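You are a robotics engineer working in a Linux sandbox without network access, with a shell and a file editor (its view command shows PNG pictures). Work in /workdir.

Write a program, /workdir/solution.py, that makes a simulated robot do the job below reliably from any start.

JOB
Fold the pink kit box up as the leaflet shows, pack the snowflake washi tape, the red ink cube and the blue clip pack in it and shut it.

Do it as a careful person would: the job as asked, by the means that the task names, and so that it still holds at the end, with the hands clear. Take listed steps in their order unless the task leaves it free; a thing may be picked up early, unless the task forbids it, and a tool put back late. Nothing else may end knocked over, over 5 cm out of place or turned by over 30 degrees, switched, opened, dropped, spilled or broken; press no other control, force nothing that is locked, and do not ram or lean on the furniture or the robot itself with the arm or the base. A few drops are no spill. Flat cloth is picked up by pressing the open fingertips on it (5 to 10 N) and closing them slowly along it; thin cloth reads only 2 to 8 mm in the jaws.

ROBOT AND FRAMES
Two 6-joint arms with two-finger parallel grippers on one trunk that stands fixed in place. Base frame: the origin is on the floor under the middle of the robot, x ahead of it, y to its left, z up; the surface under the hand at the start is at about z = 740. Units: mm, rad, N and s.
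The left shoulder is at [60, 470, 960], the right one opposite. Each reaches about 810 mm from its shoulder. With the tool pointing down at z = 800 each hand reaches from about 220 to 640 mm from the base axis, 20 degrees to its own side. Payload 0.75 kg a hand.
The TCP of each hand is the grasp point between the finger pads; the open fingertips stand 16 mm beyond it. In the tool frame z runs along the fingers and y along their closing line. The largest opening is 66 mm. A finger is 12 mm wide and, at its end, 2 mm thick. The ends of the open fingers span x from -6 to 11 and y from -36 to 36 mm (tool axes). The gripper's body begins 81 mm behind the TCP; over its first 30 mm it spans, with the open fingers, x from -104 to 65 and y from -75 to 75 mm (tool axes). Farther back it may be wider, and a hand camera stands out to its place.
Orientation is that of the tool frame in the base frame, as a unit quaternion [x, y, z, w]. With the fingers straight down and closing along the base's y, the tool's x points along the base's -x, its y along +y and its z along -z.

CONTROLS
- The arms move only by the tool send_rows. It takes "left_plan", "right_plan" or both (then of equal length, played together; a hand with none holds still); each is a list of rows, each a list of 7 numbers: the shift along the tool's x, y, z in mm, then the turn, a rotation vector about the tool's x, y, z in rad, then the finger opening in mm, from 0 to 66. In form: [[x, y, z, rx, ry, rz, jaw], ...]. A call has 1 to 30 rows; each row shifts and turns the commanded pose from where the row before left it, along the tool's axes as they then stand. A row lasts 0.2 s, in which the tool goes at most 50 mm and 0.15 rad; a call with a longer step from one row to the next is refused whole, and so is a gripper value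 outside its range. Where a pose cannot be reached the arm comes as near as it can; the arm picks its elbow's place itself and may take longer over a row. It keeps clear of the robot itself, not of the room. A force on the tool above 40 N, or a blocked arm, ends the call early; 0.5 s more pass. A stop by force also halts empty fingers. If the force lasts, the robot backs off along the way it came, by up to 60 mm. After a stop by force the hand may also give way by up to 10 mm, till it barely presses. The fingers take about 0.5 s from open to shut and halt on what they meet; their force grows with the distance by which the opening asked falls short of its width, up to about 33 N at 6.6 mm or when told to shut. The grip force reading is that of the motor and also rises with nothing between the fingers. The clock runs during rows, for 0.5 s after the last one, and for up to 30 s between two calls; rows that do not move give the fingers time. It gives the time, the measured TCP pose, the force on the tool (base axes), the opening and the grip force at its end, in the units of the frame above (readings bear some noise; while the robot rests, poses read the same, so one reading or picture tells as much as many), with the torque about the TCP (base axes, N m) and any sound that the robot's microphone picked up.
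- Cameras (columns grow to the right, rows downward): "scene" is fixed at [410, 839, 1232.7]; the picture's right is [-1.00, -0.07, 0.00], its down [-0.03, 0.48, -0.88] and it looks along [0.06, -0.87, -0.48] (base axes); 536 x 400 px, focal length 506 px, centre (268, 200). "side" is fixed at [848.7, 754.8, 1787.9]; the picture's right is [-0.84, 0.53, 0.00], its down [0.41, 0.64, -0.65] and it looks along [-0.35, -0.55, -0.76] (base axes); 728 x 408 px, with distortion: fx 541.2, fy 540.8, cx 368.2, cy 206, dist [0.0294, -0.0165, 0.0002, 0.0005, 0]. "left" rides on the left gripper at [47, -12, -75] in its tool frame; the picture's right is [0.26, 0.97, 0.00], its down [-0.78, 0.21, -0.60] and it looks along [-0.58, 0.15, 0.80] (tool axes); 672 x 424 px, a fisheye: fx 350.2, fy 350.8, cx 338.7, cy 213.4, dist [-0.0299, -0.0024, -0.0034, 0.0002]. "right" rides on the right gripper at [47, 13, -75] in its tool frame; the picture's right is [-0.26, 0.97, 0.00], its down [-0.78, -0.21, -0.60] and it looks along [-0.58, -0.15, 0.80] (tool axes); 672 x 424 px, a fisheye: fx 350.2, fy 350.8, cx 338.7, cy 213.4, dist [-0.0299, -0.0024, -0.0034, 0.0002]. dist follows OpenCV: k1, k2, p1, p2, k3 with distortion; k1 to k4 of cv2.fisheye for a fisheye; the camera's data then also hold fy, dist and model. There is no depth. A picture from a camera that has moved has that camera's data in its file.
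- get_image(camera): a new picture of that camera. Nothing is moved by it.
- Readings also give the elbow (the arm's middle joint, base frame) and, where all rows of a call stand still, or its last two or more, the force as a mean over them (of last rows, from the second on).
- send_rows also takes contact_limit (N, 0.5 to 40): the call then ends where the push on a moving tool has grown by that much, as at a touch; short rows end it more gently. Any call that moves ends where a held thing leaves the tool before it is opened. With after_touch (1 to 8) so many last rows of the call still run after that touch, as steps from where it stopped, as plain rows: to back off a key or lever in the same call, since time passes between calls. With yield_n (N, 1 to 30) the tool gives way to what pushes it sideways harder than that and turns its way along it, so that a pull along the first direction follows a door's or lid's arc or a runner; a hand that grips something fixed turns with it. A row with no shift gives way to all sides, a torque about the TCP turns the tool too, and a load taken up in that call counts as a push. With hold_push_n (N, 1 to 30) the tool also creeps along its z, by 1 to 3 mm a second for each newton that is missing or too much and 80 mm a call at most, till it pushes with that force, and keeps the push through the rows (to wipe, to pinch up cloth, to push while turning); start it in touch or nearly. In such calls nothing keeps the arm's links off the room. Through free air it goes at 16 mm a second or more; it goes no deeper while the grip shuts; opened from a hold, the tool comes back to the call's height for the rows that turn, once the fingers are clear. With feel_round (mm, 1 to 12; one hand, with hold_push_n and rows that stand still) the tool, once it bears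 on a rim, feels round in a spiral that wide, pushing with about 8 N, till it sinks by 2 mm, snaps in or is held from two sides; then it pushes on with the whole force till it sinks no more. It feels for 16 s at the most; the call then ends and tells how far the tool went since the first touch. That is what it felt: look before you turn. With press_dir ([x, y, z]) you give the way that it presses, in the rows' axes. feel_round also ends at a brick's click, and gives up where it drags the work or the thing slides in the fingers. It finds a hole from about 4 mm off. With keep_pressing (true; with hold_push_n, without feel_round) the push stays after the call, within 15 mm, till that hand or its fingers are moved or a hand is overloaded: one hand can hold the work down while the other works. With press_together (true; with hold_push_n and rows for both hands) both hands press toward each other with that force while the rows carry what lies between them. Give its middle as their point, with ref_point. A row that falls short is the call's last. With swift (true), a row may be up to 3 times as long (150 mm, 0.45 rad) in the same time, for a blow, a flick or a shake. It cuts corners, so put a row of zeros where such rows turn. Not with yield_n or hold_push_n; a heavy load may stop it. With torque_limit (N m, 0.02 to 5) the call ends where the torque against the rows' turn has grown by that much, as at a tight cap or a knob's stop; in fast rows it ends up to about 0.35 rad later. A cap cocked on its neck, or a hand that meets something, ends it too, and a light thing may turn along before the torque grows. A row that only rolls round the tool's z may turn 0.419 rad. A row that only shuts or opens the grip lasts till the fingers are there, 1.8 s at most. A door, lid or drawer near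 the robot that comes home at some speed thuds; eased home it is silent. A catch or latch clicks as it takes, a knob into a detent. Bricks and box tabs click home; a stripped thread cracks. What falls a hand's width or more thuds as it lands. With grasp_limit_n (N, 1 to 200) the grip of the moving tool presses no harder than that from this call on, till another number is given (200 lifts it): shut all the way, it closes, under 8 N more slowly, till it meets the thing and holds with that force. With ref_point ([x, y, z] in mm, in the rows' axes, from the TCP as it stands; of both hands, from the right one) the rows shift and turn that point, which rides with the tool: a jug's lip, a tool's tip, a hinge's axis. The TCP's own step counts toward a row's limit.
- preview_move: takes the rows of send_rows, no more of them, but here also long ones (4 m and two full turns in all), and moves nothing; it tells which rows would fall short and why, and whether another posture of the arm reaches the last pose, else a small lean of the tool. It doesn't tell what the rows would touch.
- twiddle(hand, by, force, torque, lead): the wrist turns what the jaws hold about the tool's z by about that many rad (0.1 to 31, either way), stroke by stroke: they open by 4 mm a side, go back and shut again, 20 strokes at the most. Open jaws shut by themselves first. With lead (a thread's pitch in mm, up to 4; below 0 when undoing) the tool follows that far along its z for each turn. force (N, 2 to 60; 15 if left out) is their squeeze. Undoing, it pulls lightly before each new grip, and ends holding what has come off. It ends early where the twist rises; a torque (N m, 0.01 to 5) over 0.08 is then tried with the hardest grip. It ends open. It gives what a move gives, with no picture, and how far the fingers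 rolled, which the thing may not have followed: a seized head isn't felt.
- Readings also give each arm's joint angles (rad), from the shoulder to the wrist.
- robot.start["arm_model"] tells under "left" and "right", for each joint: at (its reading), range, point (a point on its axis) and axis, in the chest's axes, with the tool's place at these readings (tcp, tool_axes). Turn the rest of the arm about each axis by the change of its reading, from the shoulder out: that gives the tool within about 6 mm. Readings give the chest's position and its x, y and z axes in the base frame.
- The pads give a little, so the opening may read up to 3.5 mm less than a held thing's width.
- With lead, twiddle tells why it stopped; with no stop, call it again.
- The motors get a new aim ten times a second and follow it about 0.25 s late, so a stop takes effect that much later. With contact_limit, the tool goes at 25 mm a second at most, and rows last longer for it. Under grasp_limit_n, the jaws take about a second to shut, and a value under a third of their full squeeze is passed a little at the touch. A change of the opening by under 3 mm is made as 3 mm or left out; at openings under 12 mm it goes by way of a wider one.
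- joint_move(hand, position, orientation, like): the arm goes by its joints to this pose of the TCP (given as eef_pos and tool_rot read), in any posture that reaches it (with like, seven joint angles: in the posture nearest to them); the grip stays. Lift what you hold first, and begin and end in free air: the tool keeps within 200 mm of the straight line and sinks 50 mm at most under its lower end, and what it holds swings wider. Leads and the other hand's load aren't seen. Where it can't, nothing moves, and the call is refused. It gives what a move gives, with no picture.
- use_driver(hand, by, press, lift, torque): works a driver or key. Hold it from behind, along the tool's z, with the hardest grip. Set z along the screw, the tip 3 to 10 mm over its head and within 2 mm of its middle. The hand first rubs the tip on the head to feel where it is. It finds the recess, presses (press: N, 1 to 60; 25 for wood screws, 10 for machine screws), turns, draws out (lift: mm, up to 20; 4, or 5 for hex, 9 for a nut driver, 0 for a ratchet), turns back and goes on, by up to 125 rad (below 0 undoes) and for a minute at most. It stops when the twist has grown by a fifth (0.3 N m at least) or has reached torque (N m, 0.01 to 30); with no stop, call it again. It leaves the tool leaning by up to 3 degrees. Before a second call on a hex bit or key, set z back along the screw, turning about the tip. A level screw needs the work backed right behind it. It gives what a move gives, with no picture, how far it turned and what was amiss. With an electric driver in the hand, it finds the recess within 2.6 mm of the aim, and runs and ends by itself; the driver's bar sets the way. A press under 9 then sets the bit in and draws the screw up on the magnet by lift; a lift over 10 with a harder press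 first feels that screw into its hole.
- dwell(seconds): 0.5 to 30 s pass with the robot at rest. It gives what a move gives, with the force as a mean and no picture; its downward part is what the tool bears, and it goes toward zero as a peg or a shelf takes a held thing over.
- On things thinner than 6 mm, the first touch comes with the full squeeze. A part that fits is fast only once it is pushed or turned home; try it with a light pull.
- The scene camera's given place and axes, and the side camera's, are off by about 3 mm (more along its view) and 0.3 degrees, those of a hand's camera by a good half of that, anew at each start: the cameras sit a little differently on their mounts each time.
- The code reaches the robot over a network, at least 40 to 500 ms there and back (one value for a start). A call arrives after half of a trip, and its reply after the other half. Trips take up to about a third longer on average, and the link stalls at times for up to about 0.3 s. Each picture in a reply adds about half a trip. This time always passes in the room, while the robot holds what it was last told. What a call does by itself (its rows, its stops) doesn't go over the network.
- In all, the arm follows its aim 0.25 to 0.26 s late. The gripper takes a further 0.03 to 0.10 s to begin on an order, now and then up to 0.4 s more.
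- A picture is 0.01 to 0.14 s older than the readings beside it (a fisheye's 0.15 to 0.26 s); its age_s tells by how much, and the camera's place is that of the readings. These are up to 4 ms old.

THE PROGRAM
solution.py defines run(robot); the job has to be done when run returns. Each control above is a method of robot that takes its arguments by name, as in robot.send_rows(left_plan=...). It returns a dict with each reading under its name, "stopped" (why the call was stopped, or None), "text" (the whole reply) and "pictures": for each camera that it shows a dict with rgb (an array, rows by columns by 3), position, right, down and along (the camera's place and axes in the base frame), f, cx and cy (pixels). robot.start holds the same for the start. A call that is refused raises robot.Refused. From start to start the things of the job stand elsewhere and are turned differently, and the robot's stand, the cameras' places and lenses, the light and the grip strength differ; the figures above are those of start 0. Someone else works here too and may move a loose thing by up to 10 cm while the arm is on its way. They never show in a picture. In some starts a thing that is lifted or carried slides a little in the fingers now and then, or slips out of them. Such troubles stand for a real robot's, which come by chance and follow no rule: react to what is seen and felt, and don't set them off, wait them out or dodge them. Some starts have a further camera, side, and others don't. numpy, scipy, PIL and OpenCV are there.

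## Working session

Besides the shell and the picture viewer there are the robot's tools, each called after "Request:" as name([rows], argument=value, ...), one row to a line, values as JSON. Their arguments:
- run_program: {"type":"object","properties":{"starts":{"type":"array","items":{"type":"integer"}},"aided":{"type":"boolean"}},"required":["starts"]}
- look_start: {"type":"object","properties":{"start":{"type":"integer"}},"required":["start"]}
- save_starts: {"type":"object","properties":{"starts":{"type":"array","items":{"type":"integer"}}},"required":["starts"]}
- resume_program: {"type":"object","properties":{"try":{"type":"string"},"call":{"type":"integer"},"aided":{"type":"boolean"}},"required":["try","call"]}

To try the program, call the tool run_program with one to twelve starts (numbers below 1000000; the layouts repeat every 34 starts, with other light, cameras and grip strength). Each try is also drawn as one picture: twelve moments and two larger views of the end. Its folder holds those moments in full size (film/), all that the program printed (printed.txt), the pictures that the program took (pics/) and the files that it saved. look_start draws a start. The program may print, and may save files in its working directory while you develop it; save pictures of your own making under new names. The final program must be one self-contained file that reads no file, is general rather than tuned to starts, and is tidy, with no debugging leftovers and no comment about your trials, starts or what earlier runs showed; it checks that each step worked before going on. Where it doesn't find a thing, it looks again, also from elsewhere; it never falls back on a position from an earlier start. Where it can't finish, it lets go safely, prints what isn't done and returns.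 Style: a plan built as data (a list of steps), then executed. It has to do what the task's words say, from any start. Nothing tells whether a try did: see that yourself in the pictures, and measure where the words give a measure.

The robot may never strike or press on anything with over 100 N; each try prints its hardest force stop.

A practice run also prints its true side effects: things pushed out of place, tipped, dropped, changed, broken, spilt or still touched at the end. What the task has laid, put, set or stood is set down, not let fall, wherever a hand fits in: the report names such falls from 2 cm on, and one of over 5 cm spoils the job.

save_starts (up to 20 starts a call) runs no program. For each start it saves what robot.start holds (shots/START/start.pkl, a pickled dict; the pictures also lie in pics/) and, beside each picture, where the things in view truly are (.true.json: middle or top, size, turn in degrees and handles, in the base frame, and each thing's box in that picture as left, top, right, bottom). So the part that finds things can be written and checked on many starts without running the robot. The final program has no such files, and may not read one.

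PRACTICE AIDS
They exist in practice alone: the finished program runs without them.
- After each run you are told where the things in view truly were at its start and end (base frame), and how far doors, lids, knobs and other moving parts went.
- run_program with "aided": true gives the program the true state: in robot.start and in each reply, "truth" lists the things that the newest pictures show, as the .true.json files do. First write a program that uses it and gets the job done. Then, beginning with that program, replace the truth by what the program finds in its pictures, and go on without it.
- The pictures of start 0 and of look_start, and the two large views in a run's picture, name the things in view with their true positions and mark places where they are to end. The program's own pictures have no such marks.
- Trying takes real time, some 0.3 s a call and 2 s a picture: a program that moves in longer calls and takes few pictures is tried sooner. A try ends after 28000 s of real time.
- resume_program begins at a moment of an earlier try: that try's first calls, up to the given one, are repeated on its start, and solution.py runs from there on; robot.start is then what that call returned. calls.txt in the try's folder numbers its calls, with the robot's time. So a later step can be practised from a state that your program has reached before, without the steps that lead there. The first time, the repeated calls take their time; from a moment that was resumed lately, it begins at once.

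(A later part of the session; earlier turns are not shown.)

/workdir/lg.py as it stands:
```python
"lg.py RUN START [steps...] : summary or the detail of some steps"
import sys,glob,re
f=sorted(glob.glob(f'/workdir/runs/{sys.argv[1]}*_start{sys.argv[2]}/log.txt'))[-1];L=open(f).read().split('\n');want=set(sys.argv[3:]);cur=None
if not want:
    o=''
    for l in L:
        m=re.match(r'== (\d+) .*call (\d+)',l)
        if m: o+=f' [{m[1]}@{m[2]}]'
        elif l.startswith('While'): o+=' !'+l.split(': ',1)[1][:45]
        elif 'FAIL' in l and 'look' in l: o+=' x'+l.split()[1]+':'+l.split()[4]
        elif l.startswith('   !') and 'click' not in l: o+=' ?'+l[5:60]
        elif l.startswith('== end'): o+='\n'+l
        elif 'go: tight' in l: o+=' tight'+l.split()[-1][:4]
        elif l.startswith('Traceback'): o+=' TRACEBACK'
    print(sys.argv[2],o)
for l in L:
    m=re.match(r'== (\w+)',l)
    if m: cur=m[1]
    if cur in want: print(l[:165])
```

```bash
cd /workdir; python lg.py 059 126 13 14 | cut -c1-210
```

```text
== 13 crease the wall top: call 272 t 611 real 633
   plan 1 right ('front wall', -1, 0)
   look 275 right ok 119/123 s0 [-0.8 -0.7  0.7] 
   look 279 right ok 104/106 s0 [-0.8 -0.5  0.7] 
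281 crease_wa:1582 r 342,14,5  |@1,-98,39 e 1,-0,-1 F -3,-4,3 o2.0
282 crease_wa:1584 r 342,14,5 iw=4 wt=90 fw=16 |@1,-110,17 e 1,2,4 F -2,-2,3 o2.2
284 crease_wa:1586 r 342,14,5 iw=1 wt=56 fw=30 |@1,-106,28 e 1,0,-0 F 4,3,-2 o2.0
285 crease_wa:1587 r 342,14,5 wt=52 |@0,-108,107 e 0,-1,-1 F 0,0,-2 o65.8
   look 289 right ok 152/154 s1 [-1.5 -0.8  0.7] 
289 -> done 342,14,5 
== 14 roll the inner wall over: call 289 t 652 real 676
   plan 24 right ('front wall', -1, 0)
   look 292 right ok 95/109 s0 [-2.6 -0.9  0.6] 
   look 296 right ok 65/77 s0 [-2.8 -0.7  0.6] 
298 roll_over:1602 r 342,14,5 lfe=103 iw=9 ls=91 wt=89 fw=91 rfe=110 rs=92 |@0,-50,28 e 0,-4,-4 F -3,-3,7 o56.0
299 roll_over:1604 r 342,14,5 iw=15 wt=86 rfe=110 |@1,-47,31 e 1,1,5 F -6,-7,18 o48.0
   ! 300 stopped in row 7 (right hand): the held thing left the tool; the commanded pose is now the measured one
301 roll_over:1604 l 342,14,5 lfe=89 iw=56 ls=89 wt=88 fw=88 rfe=89 rs=89 |@1,91,5 e 1,-1,0 F 1,-2,12 o0.0
301 roll_over:1604 r 342,14,5  |@-2,-53,15 e -2,-3,-5 F -0,1,2 o37.8
302 roll_over:1604 r 342,14,5 iw=59 wt=94 fw=88 |@-2,-55,19 e -2,-1,4 F -4,-5,2 o26.5
   ! 303 stops so far: 1, the hardest at 40 N | stopped in row 2 (left hand): the force on the tool passed its limit at 40 N (the readings are from after the stop); 
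303 roll_over:1608 r 344,18,5 z3 t2 iw=104 ls=88 wt=70 fw=90 bw=2 rs=88 |@1,-57,25 e 0,0,0 F -2,-4,2 o12.0
While trying to roll the inner wall over: the move was stopped: stopped in row 2 (left hand): the force on the tool passed its limit at 40 N (the readings are from a
   re-anchor guessed [-0.4 12.5  9.2 -0.7  6.1 -6.3] [-5.1  3.7 -7.9]
   re-anchor guessed [ -5.4   1.5   3.    6.8  -1.6 -16. ] [ 0.8 -1.4 -1.6]
   look 313 scene ok 277/279 s1 [0.7 5.5 0.6] fw=82/90 wt=83/70 iw=89/108
   look 313 side ok 176/239 s3 [1.1 2.3 0.6] wt=78/70 iw=89/108
   look 315 left ok 272/292 s2 [-0.8  0.6  0.6] wt=98/70 iw=90/108
   look 321 left ok 191/230 s2 [0.2 0.4 0.6] wt=95/70 iw=90/108
   look 321 left ok 280/302 s4 [-0.5  0.   0.7] wt=94/70 iw=91/108
   look 321 left ok 246/266 s2 [-0.9 -0.   0.7] wt=97/70 iw=91/108
   plan 28 right ('front wall', 1, 0)
   look 324 right ok 122/128 s1 [-1.7 -0.2  0.7] wt=97/70 iw=91/108
   look 328 right ok 101/110 s0 [-1.8 -0.2  0.7] wt=97/70 iw=92/108
330 roll_over:1602 r 348,19,4 iw=61 ls=84 wt=52 fw=52 bw=-0 rfe=84 rs=84 |@-1,-61,11 e -1,2,0 F -0,1,1 o65.8
331 roll_over:1608 r 348,19,4 iw=92 wt=18 fw=56 rfe=82 rs=82 |@0,-67,10 e 0,-4,-1 F 1,-0,4 o37.2
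332 roll_over:1609 r 348,19,4 fw=65 rfe=91 rs=83 |@1,-66,10 e 1,-3,-1 F 1,-0,2 o37.2
333 roll_over:1608 r 348,19,4 fw=56 rfe=82 rs=82 |@0,-66,11 e 0,-3,-0 F 2,-1,3 o37.2
334 roll_over:1609 r 348,19,4 fw=66 rfe=91 rs=82 |@1,-65,11 e 1,-2,-0 F -1,0,3 o37.2
335 roll_over:1608 r 348,19,4 fw=56 rfe=83 |@1,-66,10 e 1,-3,-1 F -1,-1,2 o37.2
336 roll_over:1609 r 348,19,4 fw=65 rfe=93 |@1,-66,10 e 1,-3,-1 F -0,1,1 o37.2
While trying to roll the inner wall over: the inner wall's tabs did not go home
   look 345 scene ok 137/194 s1 [  2.7 -13.   -0.3] ls=90/84 rfe=91/80 fw=43/31 wt=46/33 iw=54/62 bw=-0/6
   look 345 side ok 127/209 s2 [  3.4 -14.8  -0.1] ls=95/84 rfe=91/80 fw=42/31 wt=46/33 iw=54/62 bw=-0/6
   look 347 left FAIL 169/309 s11 [  3.4 -14.8  -0.1] ls=95/84 rfe=91/80 lfe=91/85 fw=42/31 wt=46/33 iw=54/62 bw=-0/6
   look 349 left ok 67/108 s15 [ 4.3  3.6 -0.1] rs=88/81 ls=79/84 rfe=91/80 fw=47/31 wt=50/33 bw=-0/6
   look 355 left ok 141/204 s13 [ 0.7  2.2 -0.3] fw=36/31 wt=52/33 iw=35/62 bw=-0/6
   look 355 left FAIL 193/323 s12 [ 0.7  2.2 -0.3] fw=36/31 wt=52/33 iw=35/62 bw=-0/6
   look 355 left ok 171/255 s9 [ 0.4  1.1 -0.3] wt=52/33 iw=40/62 bw=-0/6
   plan 26 right ('front wall', -1, 0)
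   look 358 right FAIL 25/114 s1 [ 0.4  1.1 -0.3] wt=52/33 iw=40/62 bw=-0/6
   look 360 right FAIL 151/267 s2 [ 0.4  1.1 -0.3] wt=52/33 iw=40/62 bw=-0/6
While trying to roll the inner wall over: the box is not where it was
   look 366 scene ok 123/184 s1 [  2.  -10.2  -0.3] wt=53/33 iw=40/62 bw=-0/6
   look 366 side ok 149/219 s3 [  2.7 -14.5  -0.2] wt=53/33 iw=40/62 bw=-0/6
   look 368 left ok 215/310 s11 [-2.9 -4.6 -0.3] wt=47/33 iw=47/62 bw=-0/6
   plan 26 right ('front wall', -1, 0)
   look 371 right FAIL 29/99 s1 [-2.9 -4.6 -0.3] wt=47/33 iw=47/62 bw=-0/6
   look 373 right ok 187/256 s2 [-2.9 -2.8  0.1] wt=46/33 iw=47/62 bw=-0/6
   look 378 right FAIL 30/63 s3 [-2.9 -2.8  0.1] wt=46/33 iw=47/62 bw=-0/6
380 roll_over:1602 r 351,22,4 lfe=88 iw=63 wt=48 fw=83 rfe=124 rs=92 flap=1 |@-2,-50,28 e -2,-4,-4 F -2,-3,8 o56.5
381 roll_over:1604 r 351,22,4 iw=72 wt=38 fw=85 |@-1,-46,31 e -1,1,5 F -5,-7,19 o49.5
382 roll_over:1604 r 351,22,4 lfe=90 iw=98 wt=11 fw=89 |@0,-45,37 e 0,5,16 F -8,-11,24 o42.8
383 roll_over:1604 r 351,23,4 lfe=99 iw=106 wt=3 fw=91 rfe=121 |@1,-44,42 e 1,11,27 F -11,-13,26 o40.5
While trying to roll the inner wall over: the inner wall does not go over the ears
   look 391 scene ok 146/208 s1 [  3.8 -16.1  -0.5] wt=47/31 iw=54/62 bw=-0/5
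   look 391 side ok 169/255 s3 [  3.8 -16.1  -0.6] ls=93/84 wt=47/31 iw=51/62 bw=-0/5
   look 393 left ok 222/297 s9 [-2.1 -5.2 -0.7] lfe=90/86 wt=41/31 iw=53/62 bw=-0/5
   look 399 left ok 137/176 s3 [-1.8 -4.6 -0.7] fw=35/51 wt=46/31 iw=47/62 bw=-0/5
   look 399 left ok 193/314 s5 [-1.3 -4.1 -0.8] wt=43/31 iw=38/62 bw=-0/5
   look 399 left ok 143/215 s6 [-1.4 -3.7 -0.7] wt=42/31 iw=39/62 bw=-0/5
   plan 26 right ('front wall', -1, 0)
   look 402 right FAIL 33/100 s5 [-1.4 -3.7 -0.7] wt=42/31 iw=39/62 bw=-0/5
   look 404 right ok 161/253 s1 [-1.2 -2.3 -0.5] wt=43/31 iw=38/62 bw=-0/5
   look 409 right FAIL 29/52 s1 [-1.2 -2.3 -0.5] wt=43/31 iw=38/62 bw=-0/5
411 roll_over:1602 r 351,23,5 lfe=89 iw=75 wt=44 fw=86 rfe=89 rs=84 |@-3,-51,22 e -3,-5,-10 F -2,-1,3 o55.8
412 roll_over:1604 r 351,23,5 iw=86 wt=45 fw=87 rs=85 |@-4,-52,16 e -4,-4,-9 F -2,-0,3 o49.2
413 roll_over:1604 r 351,23,5 iw=93 ls=85 wt=47 |@-5,-51,15 e -5,-1,-6 F -2,-0,2 o38.0
414 roll_over:1604 r 351,23,5 z2 t1 iw=104 ls=86 wt=50 fw=89 rs=86 |@-4,-55,13 e -4,-0,-2 F -5,-5,2 o27.5
415 roll_over:1608 r 352,24,5 iw=119 ls=88 wt=59 fw=90 bw=-3 rs=88 lid=2 |@-3,-61,10 e -3,2,-1 F 7,9,-2 o10.2
416 roll_over:1609 r 351,23,5 lfe=90 iw=117 wt=62 bw=-0 rfe=90 lid=1 |@-4,-63,9 e -4,0,-2 F 2,2,-1 o8.0
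   look 421 right FAIL 75/205 s4 [-0.2 -2.3 -0.5] rs=89/81 ls=89/84 fw=90/52 wt=89/31 iw=90/68
While trying to roll the inner wall over: the box does not look as it should
   look 427 scene ok 227/255 s1 [ 3.5 -9.8 -0.6] rfe=91/86 wt=47/31 iw=55/68
   look 427 side ok 193/251 s2 [ 3.6 -7.5 -0.4] ls=91/84 wt=47/31 iw=55/68
   look 429 left ok 219/294 s6 [-1.8 -6.  -0.5] rfe=98/86 lfe=94/86 wt=53/31 iw=49/68
   look 435 left ok 224/225 s4 [-2.  -5.1 -0.4] wt=40/31 iw=62/68
   look 435 left ok 235/279 s3 [-1.4 -5.1 -0.4] wt=37/31 iw=63/68
   look 435 left ok 190/208 s5 [-1.5 -4.6 -0.4] wt=36/31
   plan 25 right ('front wall', -1, 0)
   look 438 right ok 71/101 s6 [-3.9 -2.5 -0.6] wt=36/31
   look 442 right ok 45/54 s3 [-2.9 -4.1  0.4] wt=36/31
   ! 444 stops so far: 2, the hardest at 52 N | stopped in row 18 (right hand): the force on the tool passed its limit at 52 N (the readings are from after the stop)
444 roll_over:1602 r 351,25,5 lfe=121 iw=71 ls=90 wt=53 fw=48 rfe=123 rs=89 |@-2,-47,64 e 0,0,0 F -6,-7,14 o49.0
While trying to roll the inner wall over: the move was stopped: stopped in row 18 (right hand): the force on the tool passed its limit at 52 N (the readings are from
444 -> FAILED 351,25,5 
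   re-anchor guessed [-5.7  9.9  6.1 -4.7  1.1  2.6] [-1.1  4.6 -6.3]
   re-anchor guessed [ 1.   3.9 -4.  -2.8 -1.5 -1.4] [ 0.7  0.6 -0.9]
Not done: roll the inner wall over; start the back wall; raise the back wall; fold the back wall up; fold the left lid wing; fold the right lid wing; fold the lid fl
```

```bash
cd /workdir && grep -n "def \|^class \|^[A-Z_, ]* = " src/f_skills.py; awk '/def crease_wall_top/,/def stand_back_wall/' src/f_skills.py
```

```text
4:class Crease:
14:    def placed(self, frames):
22:    def ray(self, angle):
25:    def point(self, radius, angle, outside=CARD / 2):
28:    def finger(self, point, push=np.zeros(3), pitch=None, gap=None):
32:        R = tool_axes(-self.ray(pitch), self.flip * self.ray(pitch - 90)) @ ry(np.radians(self.tilt))
35:    def beside(self, length):
38:    def against(self, length, force):
41:    def lifting(self, length, force, last):
48:    def sweeping(self, length, force, first, last):
60:    def pinching(self, radius, angle, height, jaw=0.0):
62:        R = tool_axes(-self.axis * cos(self.tilt) - self.ray(angle) * sin(self.tilt), self.flip * self.ray(angle + 90))
65:    def tipping(self, along, angle, jaw=0.0):
68:        R = tool_axes(-self.ray(angle + 90), self.flip * self.ray(angle)) @ ry(np.radians(self.tilt))
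71:    def inner_wall(self, wall, top, over, radius, outside=0.0):
76:    def creasing(self, wall, over, jaw=0.0):
80:    def rolling(self, wall, over):
92:    def clicking(self, pitch, jaw=0.0):
96:    def on_lid(self, wall, lid, radius, outside=CARD / 2):
99:    def shutting(self, wall, lid, radius=48.0, pitch=48.0):
107:    def swinging(self, wall, lid, last):
114:    def from_front(self, point, push=np.zeros(3), pitch=22.0):
116:        R = tool_axes(self.ray(-pitch), np.cross(self.up, self.out))
119:    def on_flap(self, lid, flap, radius):
125:LOCKED = {"front wall": 89.5, "wall top": 89, "inner wall": 90.5, "left side": 89, "right side": 89,
127:UNROLLED = [{"front wall": 47, "wall top": 50, "inner wall": inner} for inner in (5, 30, 58)]
128:SHUT = {"back wall": 88, "lid": 92, "lid flap": 86}
129:SPRUNG = [dict(zip(SHUT, angles)) for angles in ((50, 32, 52), (50, 50, 52), (86, 72, 60))]
130:WINGS = ("left lid wing", "right lid wing")
133:TOW_SPOTS = {"base": (0, 0, 600), "inner wall": (0, -142, 280), "lid": (0, 175, 400),
138:def resting(folded):
143:def towed(place, spot, shifts):
157:class Folder(Body):
160:    def __init__(self, robot):
165:    def at(self, x, y, z):
168:    def along(self, x, y, z):
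171:    def hinge(self, name):
175:    def card(self, but=()):
183:    def slot(self, name):
187:    def in_box_frame(self, points):
190:    def floor_under(self, place):
196:    def frames_with(self, folds):
199:    def swept(self, *folds):
203:    def go(self, hand, way):
224:    def touch_down(self, hand, way):
230:    def press_down(self, hand, way):
242:    def park(self):
246:    def rise(self, hand, height=60):
250:    def together(self, hand, *ways, speed=120, **options):
256:    def best_hold(self, hand, spots, force, card, others):
261:    def tray_hold(self, reach=-47.0, force=14.0):
268:    def view_from(self, target, attitude, distance=140.0):
271:    def near_part(self, hand):
277:    def views_round(self, hand, target, distance=140.0):
290:    def calibrate(self, hand):
295:    def tell_folds(self, hand, guesses):
304:    def plan_drag(self, hand, start, end, force, riding=()):
313:    def drag(self, hand, path, speed=60):
324:    def take_view(self, hand, target, distance=140.0, leans=(0, 20, 40)):
336:    def survey(self, hand, target, guesses=({},)):
341:    def inspect(self, hand, target, guesses=({},)):
346:    def plan_tow(self, goal):
379:    def tow(self, goal):
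389:    def carry_tray(self, goal):
391:        def path(flip, tilt, pitch, goal):
418:    def off_station(self, station):
423:    def bring_box(self, station):
433:    def overviews(self):
442:    def find_box(self, guesses=({},), reach=130):
464:    def check_pinch(self, hand):
468:    def plan_pair(self, crease, ways, spots, card, swept=NOTHING, tilts=(-38, -22, 0, 22, 38)):
489:    def take_up(self, hand, ready, hold):
501:    def confirm_box(self, hand):
515:    def let_up(self, hand):
520:    def find_edge(self, hand, crease, length, reach, force):
527:    def lift_edge(self, crease, length, force, last, spots):
550:    def start_side(self, side):
556:    def start_front_wall(self):
580:    def fold_up(self, name, length, last, spots):
608:    def turn_round(self, name, radius, height, last, spots, tilts, upright=None):
633:    def fold_ear(self, name):
638:    def fold_wing(self, name):
653:    def fold_flap(self, last):
655:        def pinch(c, back, fold, jaw=0.0):
681:    def crease_wall_top(self):
701:    def roll_over(self):
729:    def swing_lid(self, last):
748:    def lid_blocked(self):
752:    def leave_lid(self, crease, swing):
756:    def stand_back_wall(self):
766:    def tuck_flap(self, crease, angle):
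783:    def lower_lid(self):
792:    def shut_lid(self):
    def crease_wall_top(self):
        """Pinches the inner wall and bends it on the front wall, which gives way outward meanwhile."""
        wall = self.belief.angles["front wall"]
        ways = lambda c: [c.creasing(*folds) for folds in np.linspace((wall, 0), (12, 98), 8)]
        near = lambda c: c.creasing(wall, 0, WIDE).moved(80 * c.ray(wall))
        hand, crease, hold = self.plan_pair(Crease("front wall"), lambda c: [near(c)] + ways(c),
                                            [(0, 92), (0, 135)], self.card(["front wall"]))
        self.take_up(hand, near(crease), hold)
        wall = self.belief.angles["front wall"]
        self.move(hand, crease.placed(self.belief.frames()).creasing(wall, 0, 36), speed=80, free=True)
        self.move(hand, *[crease.creasing(wall, 0)] * 3)
        self.check_pinch(hand)
        self.move(hand, *ways(crease), speed=50)
        self.wait(5)
        self.move(hand, crease.creasing(25, 80), crease.creasing(32, 55), speed=50)
        self.move(hand, *[crease.creasing(32, 55, 36)] * 2, crease.creasing(32, 55, WIDE).moved(80 * UP))
        self.belief.expect_folds({"front wall": 35, "wall top": 48, "inner wall": 4}, 8)
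        self.let_up(OTHER[hand])
        self.inspect(hand, self.at(0, -80, 30))

    def roll_over(self):
        """Rolls the inner wall over the front wall and the ears, and pinches it till its tabs click."""
        wall, over = self.belief.angles["front wall"], self.belief.angles["wall top"] + self.belief.angles["inner wall"]
        astride = lambda c: [c.clicking(90, WIDE).moved(z * UP) for z in np.linspace(50, 0, 9)]
        ways = lambda c: c.rolling(wall, over) if over < 140 else astride(c)
        hand, crease, hold = self.plan_pair(Crease("front wall"), lambda c: ways(c)[::-4], [(0, 92)],
                                            self.card(["front wall", "left front ear", "right front ear"]))
        self.take_up(hand, ways(crease)[0].moved(20 * crease.out + 40 * UP), hold)
        roll = ways(crease.placed(self.belief.frames()))
        self.move(hand, roll[0].moved(10 * crease.out), roll[0].moved(0), free=True)
        self.move(hand, *roll[:18])
        for i in range(18, len(roll), 7):
            self.move(hand, *roll[i:i + 7])
            if np.linalg.norm(self.arms[hand].pose[0] - self.arms[hand].aim.p) > 20:
                raise Trouble("the inner wall does not go over the ears")
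        for _ in range(3):
            self.move(hand, *[crease.clicking(pitch) for pitch in (91, 88, 85, 82, 80)])
            self.move(hand, *[crease.clicking(pitch) for pitch in (84, 88, 92, 94, 90)])
            locked = 6 < self.arms[hand].opening < 11
            if locked:
                break
        self.move(hand, *[crease.clicking(90, 30)] * 2, crease.clicking(90, 30).moved(80 * UP), free=True)
        self.let_up(OTHER[hand])
        if not locked:
            raise Trouble("the inner wall's tabs did not go home")
        self.belief.expect_folds(LOCKED, 0.5)
        self.inspect(hand, self.at(0, -40, 30))

    def swing_lid(self, last):
        """Holds the tray, stands the back wall up and pushes the lid over to an angle."""
        ways = lambda c: c.swinging(self.belief.angles["back wall"], self.belief.angles["lid"], last)
        ready = lambda c: ways(c)[0].moved(-50 * ways(c)[0].R[:, 2] + 30 * UP)
        poses = lambda c: [ready(c)] + ways(c)[::3] + [c.shutting(91, 88).moved(5 * UP)]
        hand, crease, hold = self.plan_pair(Crease("back wall"), poses, (), self.card(["back wall"]), tilts=(0,))
        self.take_up(hand, ready(crease), hold)
        swing = ways(crease.placed(self.belief.frames()))
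        self.move(hand, swing[0].moved(0), free=True)
        for first, end in ((0, 7), (7, 13), (13, len(swing))):
            self.together(hand, *swing[first:end], speed=60)
            if self.lid_blocked():
                self.leave_lid(crease, swing[:end])
                if first:
                    wing = min(WINGS, key=self.belief.angles.get)
                    self.belief.expect_fold(wing, min(82, self.belief.angles[wing]), 0.3)
                raise Trouble("the lid is blocked on its way")
        return crease, swing

    def lid_blocked(self):
        arm = self.arms["left"]
        return np.linalg.norm(arm.force) > 10 and np.linalg.norm(arm.pose[0] - arm.aim.p) > 6

    def leave_lid(self, crease, swing):
        """Lets the lid spring back on the left hand's finger, and takes the hand away."""
        self.move("left", *[way.moved(0) for way in swing[:1:-1]], swing[2].moved(50 * crease.out + 30 * UP))

    def stand_back_wall(self):
```

```bash
cd /workdir && sed -n '296,306p;326,332p' runs/059_start126/calls.txt | cut -c1-200; grep -c "held thing left" runs/05[1-49]_start*/log.txt | grep -v ':0' | tr '\n' ' '; echo; grep -h -B2 -A2 "held thing left" runs/05[1-49]_start*/log.txt | grep -A2 "held thing" | grep -o "^[0-9]* [a-z_]*:" | awk '{print $2}' | sort | uniq -c; for s in 123 124 125; do python lg.py 059 $s 14 | cut -c1-170; done
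```

```text
296 668.3 s get_image
297 669.8 s send_rows
298 674.3 s send_rows
299 676.4 s send_rows
300 679.1 s send_rows
301 680.1 s send_rows
302 682.2 s send_rows
303 683.2 s send_rows
304 686.1 s send_rows
305 688.8 s send_rows
306 692.5 s send_rows
326 738.7 s send_rows
327 740.8 s send_rows
328 741.0 s get_image
329 742.5 s send_rows
330 745.0 s send_rows
331 747.1 s send_rows
332 748.8 s send_rows
runs/051_start15/log.txt:1 runs/051_start17/log.txt:1 runs/051_start18/log.txt:1 runs/051_start19/log.txt:2 runs/051_start21/log.txt:2 runs/051_start22/log.txt:3 runs/051_start33/log.txt:1 runs/051_start4/log.txt:1 runs/051_start5/log.txt:3 runs/052_start23/log.txt:1 runs/052_start24/log.txt:2 runs/052_start25/log.txt:1 runs/052_start28/log.txt:2 runs/052_start30/log.txt:1 runs/052_start31/log.txt:2 runs/053_start35/log.txt:3 runs/053_start36/log.txt:1 runs/053_start38/log.txt:2 runs/053_start40/log.txt:1 runs/053_start42/log.txt:2 runs/053_start43/log.txt:1 runs/053_start44/log.txt:1 runs/054_start39/log.txt:3 runs/054_start40/log.txt:1 runs/054_start42/log.txt:2 runs/054_start45/log.txt:1 runs/054_start46/log.txt:2 runs/054_start47/log.txt:2 runs/054_start48/log.txt:2 runs/059_start123/log.txt:1 runs/059_start124/log.txt:1 runs/059_start126/log.txt:1 runs/059_start128/log.txt:1 runs/059_start129/log.txt:1 runs/059_start130/log.txt:2 runs/059_start131/log.txt:1 runs/059_start132/log.txt:3 runs/059_start133/log.txt:3 
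      1 pack:
    114 roll_over:
== 14 roll the inner wall over: call 333 t 712 real 748
   plan 23 right ('front wall', -1, 0)
   look 336 right ok 93/108 s0 [ 3.2 -0.  -0.3] 
   look 340 right ok 59/75 s0 [ 3.4  0.3 -0.4] 
342 roll_over:1602 r 339,21,7 fw=91 wt=86 iw=11 rfe=108 lfe=103 rs=91 ls=90 |@0,-49,27 e 0,-3,-5 F -2,-3,8 o56.3
   ! 343 stopped in row 7 (right hand): the held thing left the tool; the commanded pose is now the measured one
344 roll_over:1604 l 339,21,7 wt=76 iw=37 rfe=104 lfe=93 ls=88 |@-0,90,5 e 0,-2,0 F 1,-2,15 o0.0
344 roll_over:1604 r 339,21,7  |@2,-48,26 e 2,-1,0 F -3,-3,9 o46.3
345 roll_over:1604 r 339,21,7 fw=87 wt=89 iw=48 rfe=89 lfe=89 rs=89 ls=89 |@1,-51,17 e 1,-1,-3 F -1,-1,3 o38.0
346 roll_over:1604 r 339,21,7 fw=89 wt=97 iw=58 |@2,-56,16 e 2,-2,1 F -4,-4,2 o26.3
347 roll_over:1608 r 339,21,7 fw=90 wt=69 iw=110 rs=88 ls=88 bw=-3 lid=2 |@3,-62,16 e 3,2,5 F 5,6,1 o10.4
   ! 348 heard: click, click
348 roll_over:1609 r 338,21,7 wt=80 iw=100 bw=-0 lid=0 |@2,-63,15 e 2,0,4 F 1,3,1 o8.5
   re-anchor guessed [ 5.8 14.1 -3.6  6.1  6.3 -0.3] [-4.5  1.  -6.4]
   re-anchor guessed [-4.8 14.3 -1.4 -4.6  7.3 -3.7] [-1.1  3.3 -5.9]
   look 353 right ok 181/196 s1 [ 4.  -1.3 -0.3] wt=89/80 iw=90/99
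353 -> done 338,21,7 iw=99
== 14 roll the inner wall over: call 332 t 710 real 742
   plan 23 right ('front wall', -1, 0)
   look 335 right ok 91/105 s0 [ 0.1 -1.   0.2] 
   look 339 right ok 60/66 s0 [-0.5 -0.7  0.2] 
341 roll_over:1602 r 341,12,7 fw=91 wt=89 iw=9 rfe=109 lfe=102 rs=92 ls=91 |@-2,-49,26 e -2,-3,-6 F -2,-3,8 o56.4
342 roll_over:1604 r 341,12,7 wt=85 iw=17 rfe=108 |@0,-46,29 e 0,1,4 F -5,-6,17 o48.8
   ! 343 stopped in row 7 (right hand): the held thing left the tool; the commanded pose is now the measured one
344 roll_over:1604 l 341,12,7 fw=87 wt=89 iw=48 rfe=89 lfe=89 rs=89 ls=89 |@2,90,6 e 1,-1,1 F 3,-5,13 o0.0
344 roll_over:1604 r 341,12,7  |@-5,-49,17 e -5,0,-4 F -3,-2,2 o38.0
345 roll_over:1604 r 341,13,7 fw=89 wt=97 iw=58 |@-3,-56,15 e -3,-1,-1 F -5,-7,1 o26.7
346 roll_over:1608 r 342,14,8 z2 t1 fw=90 wt=69 iw=111 rs=88 ls=88 bw=-5 lid=4 |@-2,-61,14 e -2,2,3 F 4,6,2 o9.8
   ! 347 heard: click, click
347 roll_over:1609 r 342,14,8 wt=80 iw=101 bw=-0 lid=0 |@-2,-62,13 e -2,1,2 F 1,2,1 o8.3
   re-anchor guessed [-3.6  3.5  4.8  3.6 -2.4 -8.9] [ 0.2 -1.7 -3.2]
   re-anchor guessed [ 3.1 20.9 -0.8 -0.4  2.5 -4.2] [-3.7  0.7 -8.7]
   look 352 right ok 177/195 s1 [-0.1 -2.4 -0.8] wt=89/80 iw=90/100
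352 -> done 341,14,8 iw=100
== 14 roll the inner wall over: call 355 t 732 real 772
   plan 26 right ('front wall', -1, 0)
   look 358 right ok 89/102 s0 [-8.2  1.7  0. ] 
   look 362 right ok 55/70 s0 [-8.2  1.8 -0. ] 
364 roll_over:1602 r 343,12,2 ls=91 lfe=106 fw=90 wt=89 iw=8 rfe=113 rs=92 |@-1,-50,28 e -1,-4,-4 F -2,-4,8 o56.6
365 roll_over:1604 r 343,12,2 lfe=105 wt=87 iw=12 |@0,-47,32 e 0,-0,6 F -7,-8,19 o48.3
366 roll_over:1604 r 343,12,2 ls=89 lfe=98 wt=81 iw=21 rfe=112 |@-0,-47,37 e -0,3,16 F -10,-16,27 o41.8
367 roll_over:1604 r 343,12,2 lfe=97 wt=42 iw=92 rfe=100 |@0,-53,31 e 0,2,16 F -7,-10,20 o30.4
368 roll_over:1608 r 344,12,2 lfe=90 wt=68 iw=110 rfe=90 rs=88 |@3,-62,19 e 3,1,8 F 3,5,6 o11.0
   ! 369 heard: click, click
369 roll_over:1609 r 344,12,2 wt=80 iw=100 |@3,-63,18 e 3,-0,7 F 0,1,5 o8.4
   look 374 right ok 193/213 s1 [-9.5  1.2  0.2] wt=89/80 iw=90/99
374 -> done 344,12,2 iw=99
```

```bash
cd /workdir && cat src/d_move.py; sed -n 66,96p src/f_skills.py
```

```text
# ---------------------------------------------------------------- Moving the arms

ROW_TIME = 0.2
STIFFNESS = np.array([75.0, 270, 260, 52, 120, 24])
# How far each joint rests behind its command: by its load, by friction, by friction that grows with the load, and else.
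LAG = np.array([[0, 48, 36, 50, 50, 0], [4.5, 2.5, 3, 2, 2.5, 4.5], [0, 22, 17, 15, 15, 0], [0] * 6]).T / 1000
LAG_DOUBT = np.array([[0, 15, 20, 60, 60, 0], [2, 2, 2, 1.5, 1.5, 2], [0, 8, 8, 0, 0, 0], [2] * 6]).T / 1000


class Trouble(Exception):
    """A step did not go as planned."""


@dataclass
class Way:
    """A pose of the point between the fingertips, the opening asked, and a push that the hand makes at a point."""
    p: np.ndarray
    R: np.ndarray
    jaw: float = WIDE
    push: np.ndarray = field(default_factory=lambda: np.zeros(3))
    lever: np.ndarray = field(default_factory=lambda: np.zeros(3))

    def moved(self, shift, **changes):
        return replace(self, **{"p": self.p + shift, "push": np.zeros(3), **changes})

    def toward(self, other, share):
        mix = lambda a, b: a + (b - a) * share
        return Way(mix(self.p, other.p), self.R @ turn(rotvec(self.R.T @ other.R) * share), mix(self.jaw, other.jaw),
                   mix(self.push, other.push), mix(self.lever, other.lever))


def strain(hand, ways):
    """How far a run of poses goes beyond the joints' comfortable ranges (below 0 if it stays within them)."""
    q = np.array([inverse(hand, way.p, way.R) for way in ways])
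    jumps = abs(np.diff(q, axis=0)).max(initial=0) - 2.5
    return max((JOINT_LOW - q).max(), (q - JOINT_HIGH).max(), jumps)


def swing(hand, start, end, ease):
    """Ways one row apart along a straight line of the joints, if asked easing off at its end."""
    a, b = inverse(hand, start.p, start.R), inverse(hand, end.p, end.R)
    poses = [forward(hand, q) for q in np.linspace(a, b, 13)]
    n = int(np.ceil(12 * max(max(np.linalg.norm(p1 - p0) / 40, np.linalg.norm(rotvec(R0.T @ R1)) / 0.135)
                             for (p0, R0), (p1, R1) in zip(poses, poses[1:])) - 0.01))
    shares = np.r_[np.arange(1, n), n - 0.4, n - 0.1, n] / n if ease and n else np.arange(1, n + 1) / n
    return [Way(*forward(hand, a + (b - a) * share), end.jaw) for share in shares] or [end] * ease


class Arm:
    """Turns poses into rows, allowing for the joints' offsets, sag, friction and give."""

    def __init__(self, hand, belief, reply):
        self.hand, self.belief = hand, belief
        self.lag = LAG.copy()
        self.lag_doubt = np.array([np.diag(d ** 2) for d in LAG_DOUBT])
        self.sense = np.zeros(6)
        self.read(reply)
        self.aim = Way(*self.pose)
        self.lose_command(keep_aim=False)

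    def read(self, reply):
        self.q = np.delete(reply[f"{self.hand}_joint angles"], 2)
        self.force = np.array(reply[f"{self.hand}_wrist_force"])
        self.opening = reply[f"{self.hand}_opening"]

    def lose_command(self, keep_aim):
        """After a stop the command is where the tool then was; unless it leans on something it has sagged since."""
        sag = 0.5 * (self.aim.push[2] > -10)
        if not keep_aim:
            self.q_aim, self.aim = self.q.copy(), Way(*self.pose, float(np.clip(self.opening, 0, WIDE)))
        self.assume_command(self.q + sag * self.lag[:, 0] * self.lag_terms()[:, 0], "guessed")

    def assume_command(self, q, how):
        """Takes note of the commanded pose, and of how it is known: guessed, reckoned or exact."""
        p, R = forward(self.hand, q)
        self.command, self.q_command, self.known = (p - R @ TIPS, R), q, how

    @property
    def offsets(self):
        return self.belief.x[OFFSETS[self.hand]]

    @property
    def pose(self):
        return forward(self.hand, self.q + self.offsets)

    def lag_terms(self):
        p, R = forward(self.hand, self.q_aim)
        load = jacobian(self.hand, self.q_aim, p - 166 * R[:, 2])[2] / 1000
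        return np.c_[load, self.sense, self.sense * abs(load), np.ones(6)]

    def give(self, way, q):
        return jacobian(self.hand, q, way.p + way.lever)[:3].T @ way.push / 1000 / STIFFNESS

    def rows_to(self, way):
        q = inverse(self.hand, way.p, way.R)
        give = self.give(way, q)
        change = q - self.offsets - self.q_aim + 0.3 * (give - self.give(self.aim, q))
        self.sense = np.clip(self.sense + change / 0.002, -1, 1)
        self.aim, self.q_aim = way, q - self.offsets
        self.q_command = self.q_aim + (self.lag * self.lag_terms()).sum(1) + give
        p, R = forward(self.hand, self.q_command)
        (p0, R0), self.command = self.command, (p - R @ TIPS, R)
        shift, spin = self.command[0] - p0, rotvec(R0.T @ R)
        n = int(max(np.linalg.norm(shift) / 48, np.linalg.norm(spin) / 0.147)) + 1
        jaw = float(np.clip(way.jaw, 0, WIDE))
        return [[*((R0 @ turn(spin * i / n)).T @ shift / n).tolist(), *(spin / n).tolist(), jaw] for i in range(n)]

    def landing(self, way):
        """Ways that bring the hand onto a surface with every joint moving the way that it will have to push."""
        q = inverse(self.hand, way.p, way.R)
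        give = self.give(way, q)
        back = give * 4 / np.linalg.norm(jacobian(self.hand, q, way.p)[:3] @ give)
        return [Way(*forward(self.hand, q - back * k), way.jaw) for k in (1, 0.5, 0)] + [way]

    def line(self, ways, speed):
        """Ways one row apart along straight lines through the given ones."""
        steps, last = [], self.aim
        for way in ways:
            n = 1 + int(max(np.linalg.norm(way.p - last.p) / (speed * ROW_TIME),
                            np.linalg.norm(rotvec(last.R.T @ way.R)) / min(0.13, speed * ROW_TIME / 110),
                            np.linalg.norm(way.push - last.push) / 4.5, abs(way.jaw - last.jaw) / 23))
            steps += [last.toward(way, (i + 1) / n) for i in range(n)]
            last = way
        return steps

    def learn(self):
        """Learns from how far the joints have come to rest off their command in free air."""
        expected = self.q + (self.lag * self.lag_terms()).sum(1)
        misses = self.q_command - expected
        (p0, R0), (p1, R1) = forward(self.hand, expected), forward(self.hand, self.q_command)
        if self.known == "guessed" or np.linalg.norm(p1 - p0) > 15 or np.linalg.norm(rotvec(R0.T @ R1)) > 0.05:
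            print('   re-anchor', self.known, misses * 1000, p1 - p0)  #dev
            return self.assume_command(expected, "reckoned")
        for j, (terms, miss) in enumerate(zip(self.lag_terms(), misses)):
            if abs(self.sense[j]) > 0.9 and abs(misses).max() < 0.035:
                P = self.lag_doubt[j] + np.diag([0, 0, 0, 0.001 ** 2])
                gain = P @ terms / (terms @ P @ terms + 0.002 ** 2 + (miss / 4) ** 2)
                self.lag[j] += gain * miss
                self.lag_doubt[j] = P - np.outer(gain, terms @ P)


class Body:
    """The robot: both arms, and what their cameras have shown."""

    def __init__(self, robot):
        self.robot, start = robot, robot.start
        mounts = {}
        for hand in HANDS:
            eye, axes = View(hand, start["pictures"][hand]).given
            R = Rotation.from_quat(start[f"{hand}_tool_rot"]).as_matrix()
            mounts[hand] = R.T @ (eye - start[f"{hand}_eef_pos"]) - TIPS, R.T @ axes
        self.belief = Belief(mounts)
        self.arms = {hand: Arm(hand, self.belief, start) for hand in HANDS}
        self.fixed_cameras = [camera for camera in start["pictures"] if camera not in HANDS]
        self.mount_known = {hand: self.belief.measure_mount(View(hand, start["pictures"][hand]), arm.opening)
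                            for hand, arm in self.arms.items()}
        self.taken_from = None

    def take(self, reply):
        for arm in self.arms.values():
            arm.read(reply)

    def play(self, steps, free=False, **options):
        """Sends one or both hands through ways that are one row apart; a hand with none keeps its aim. Card that
        leaves the fingers does not end the move, but a good that does so does."""
        count, rows = max(map(len, steps.values())), []
        ways = {hand: steps.get(hand, [arm.aim]) for hand, arm in self.arms.items()}
        ways = {hand: own + own[-1:] * (count - len(own)) for hand, own in ways.items()}
        for i in range(count):
            parts = {hand: arm.rows_to(ways[hand][i]) for hand, arm in self.arms.items()}
            for k in range(max(map(len, parts.values()))):
                rows.append((i, {hand: part[k] if k < len(part) else [0.0] * 6 + part[-1][6:]
                                 for hand, part in parts.items()}))
        for first in range(0, len(rows), 30):
            call = rows[first:first + 30]
            plans = {f"{hand}_plan": [row[hand] for _, row in call] for hand in HANDS}
            reply = self.robot.send_rows(**plans, **options)
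            self.take(reply)
            if reply["stopped"]:
                slip = re.search(r"row (\d+).*held thing left", reply["stopped"])
                go_on = bool(slip) and self.taken_from is None
                for arm in self.arms.values():
                    arm.lose_command(keep_aim=go_on)
                if slip:
                    self.taken_from = None
                if not go_on:
                    raise Trouble(f"the move was stopped: {reply['stopped']}")
                done = call[min(int(slip[1]), len(call)) - 1][0]
                return self.play({hand: rest[min(done + 1, count - 1):] for hand, rest in ways.items()}, **options)
            for hand in re.findall(r"(left|right) hand out of reach", reply["text"]):
                self.arms[hand].known = "guessed"
        for hand in steps if free else ():
            self.arms[hand].learn()

    def move(self, hand, *ways, speed=120, **options):
        self.play({hand: self.arms[hand].line(ways, speed)}, **options)

    def jump(self, hand, way):
        """Goes by the robot's own joint move, which also makes the commanded pose known."""
        arm = self.arms[hand]
        q = inverse(hand, way.p, way.R) - arm.offsets
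        p, R = forward(hand, q)
        self.take(self.robot.joint_move(hand=hand, position=(p - R @ TIPS).tolist(), like=np.insert(q, 2, 0).tolist(),
                                        orientation=Rotation.from_matrix(R).as_quat().tolist()))
        arm.assume_command(q, "exact")
        arm.lag[:, 3] = 0
        arm.q_aim, arm.aim, arm.sense = q, replace(way, jaw=arm.aim.jaw), np.zeros(6)

    def wait(self, seconds):
        self.take(self.robot.dwell(seconds=seconds))

    def picture(self, camera):
        view = View(camera, self.robot.get_image(camera=camera)["pictures"][camera])
        if camera in HANDS and not self.mount_known[camera] and self.arms[camera].opening > 55:
            self.mount_known[camera] = self.belief.measure_mount(view, self.arms[camera].opening)
        self.belief.aim(view)
        return view

    def look(self, camera, guesses=({},)):
        return self.belief.update(self.picture(camera), guesses)
        """The fingers hold an ear that stands by the crease, with the tray tipped over the crease by an angle."""
        point = self.point(2.0, angle, -19) + along * np.cross(self.out, self.up)
        R = tool_axes(-self.ray(angle + 90), self.flip * self.ray(angle)) @ ry(np.radians(self.tilt))
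        return Way(point, R, jaw, -min(7.0, angle / 3) * UP)

    def inner_wall(self, wall, top, over, radius, outside=0.0):
        """A point of the inner wall, for folds of the front wall, of its top, and of top and inner wall together."""
        return (self.point(47.1, wall, 0) + 6.7 * self.ray(wall + top) + radius * self.ray(wall + over)
                + outside * self.ray(wall + over - 90))

    def creasing(self, wall, over, jaw=0.0):
        """The fingers hold the inner wall and the wall top by their faces."""
        return replace(self.finger(self.inner_wall(wall, over, over, -4.7), pitch=wall + over, gap=0), jaw=jaw)

    def rolling(self, wall, over):
        """The inner fingertip takes the inner wall up and over the front wall, which the outer fingertip backs."""
        folds = [*np.linspace((wall - 8, over - 8), (90, 90), 18), *np.linspace((90, 93), (90, 153), 21)]
        ways = []
        for wall, over in folds:
            point = self.inner_wall(wall, min(over, 90), over, np.interp(over, (115, 150), (35, 39)), CARD / 2)
            pitch = np.interp(over, (90, 115, 153), (50, 62, 94))
            gap = 56 if over <= 90 else (CARD / 2 - (point - self.origin) @ self.out) / sin(pitch)
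            push = -np.interp(over, (55, 90, 125, 150), (0, 9, 9, 3)) * self.up
            ways.append(self.finger(point + gap * self.ray(pitch - 90), push, pitch, gap))
        return [replace(way, lever=np.zeros(3)) for way in ways]

    def clicking(self, pitch, jaw=0.0):
        """The fingers squeeze the front wall and the inner wall together low down."""
        return replace(self.finger(self.point(9.5, 90, -3.4), -2 * self.up, pitch, 0), jaw=jaw)

    def on_lid(self, wall, lid, radius, outside=CARD / 2):
```

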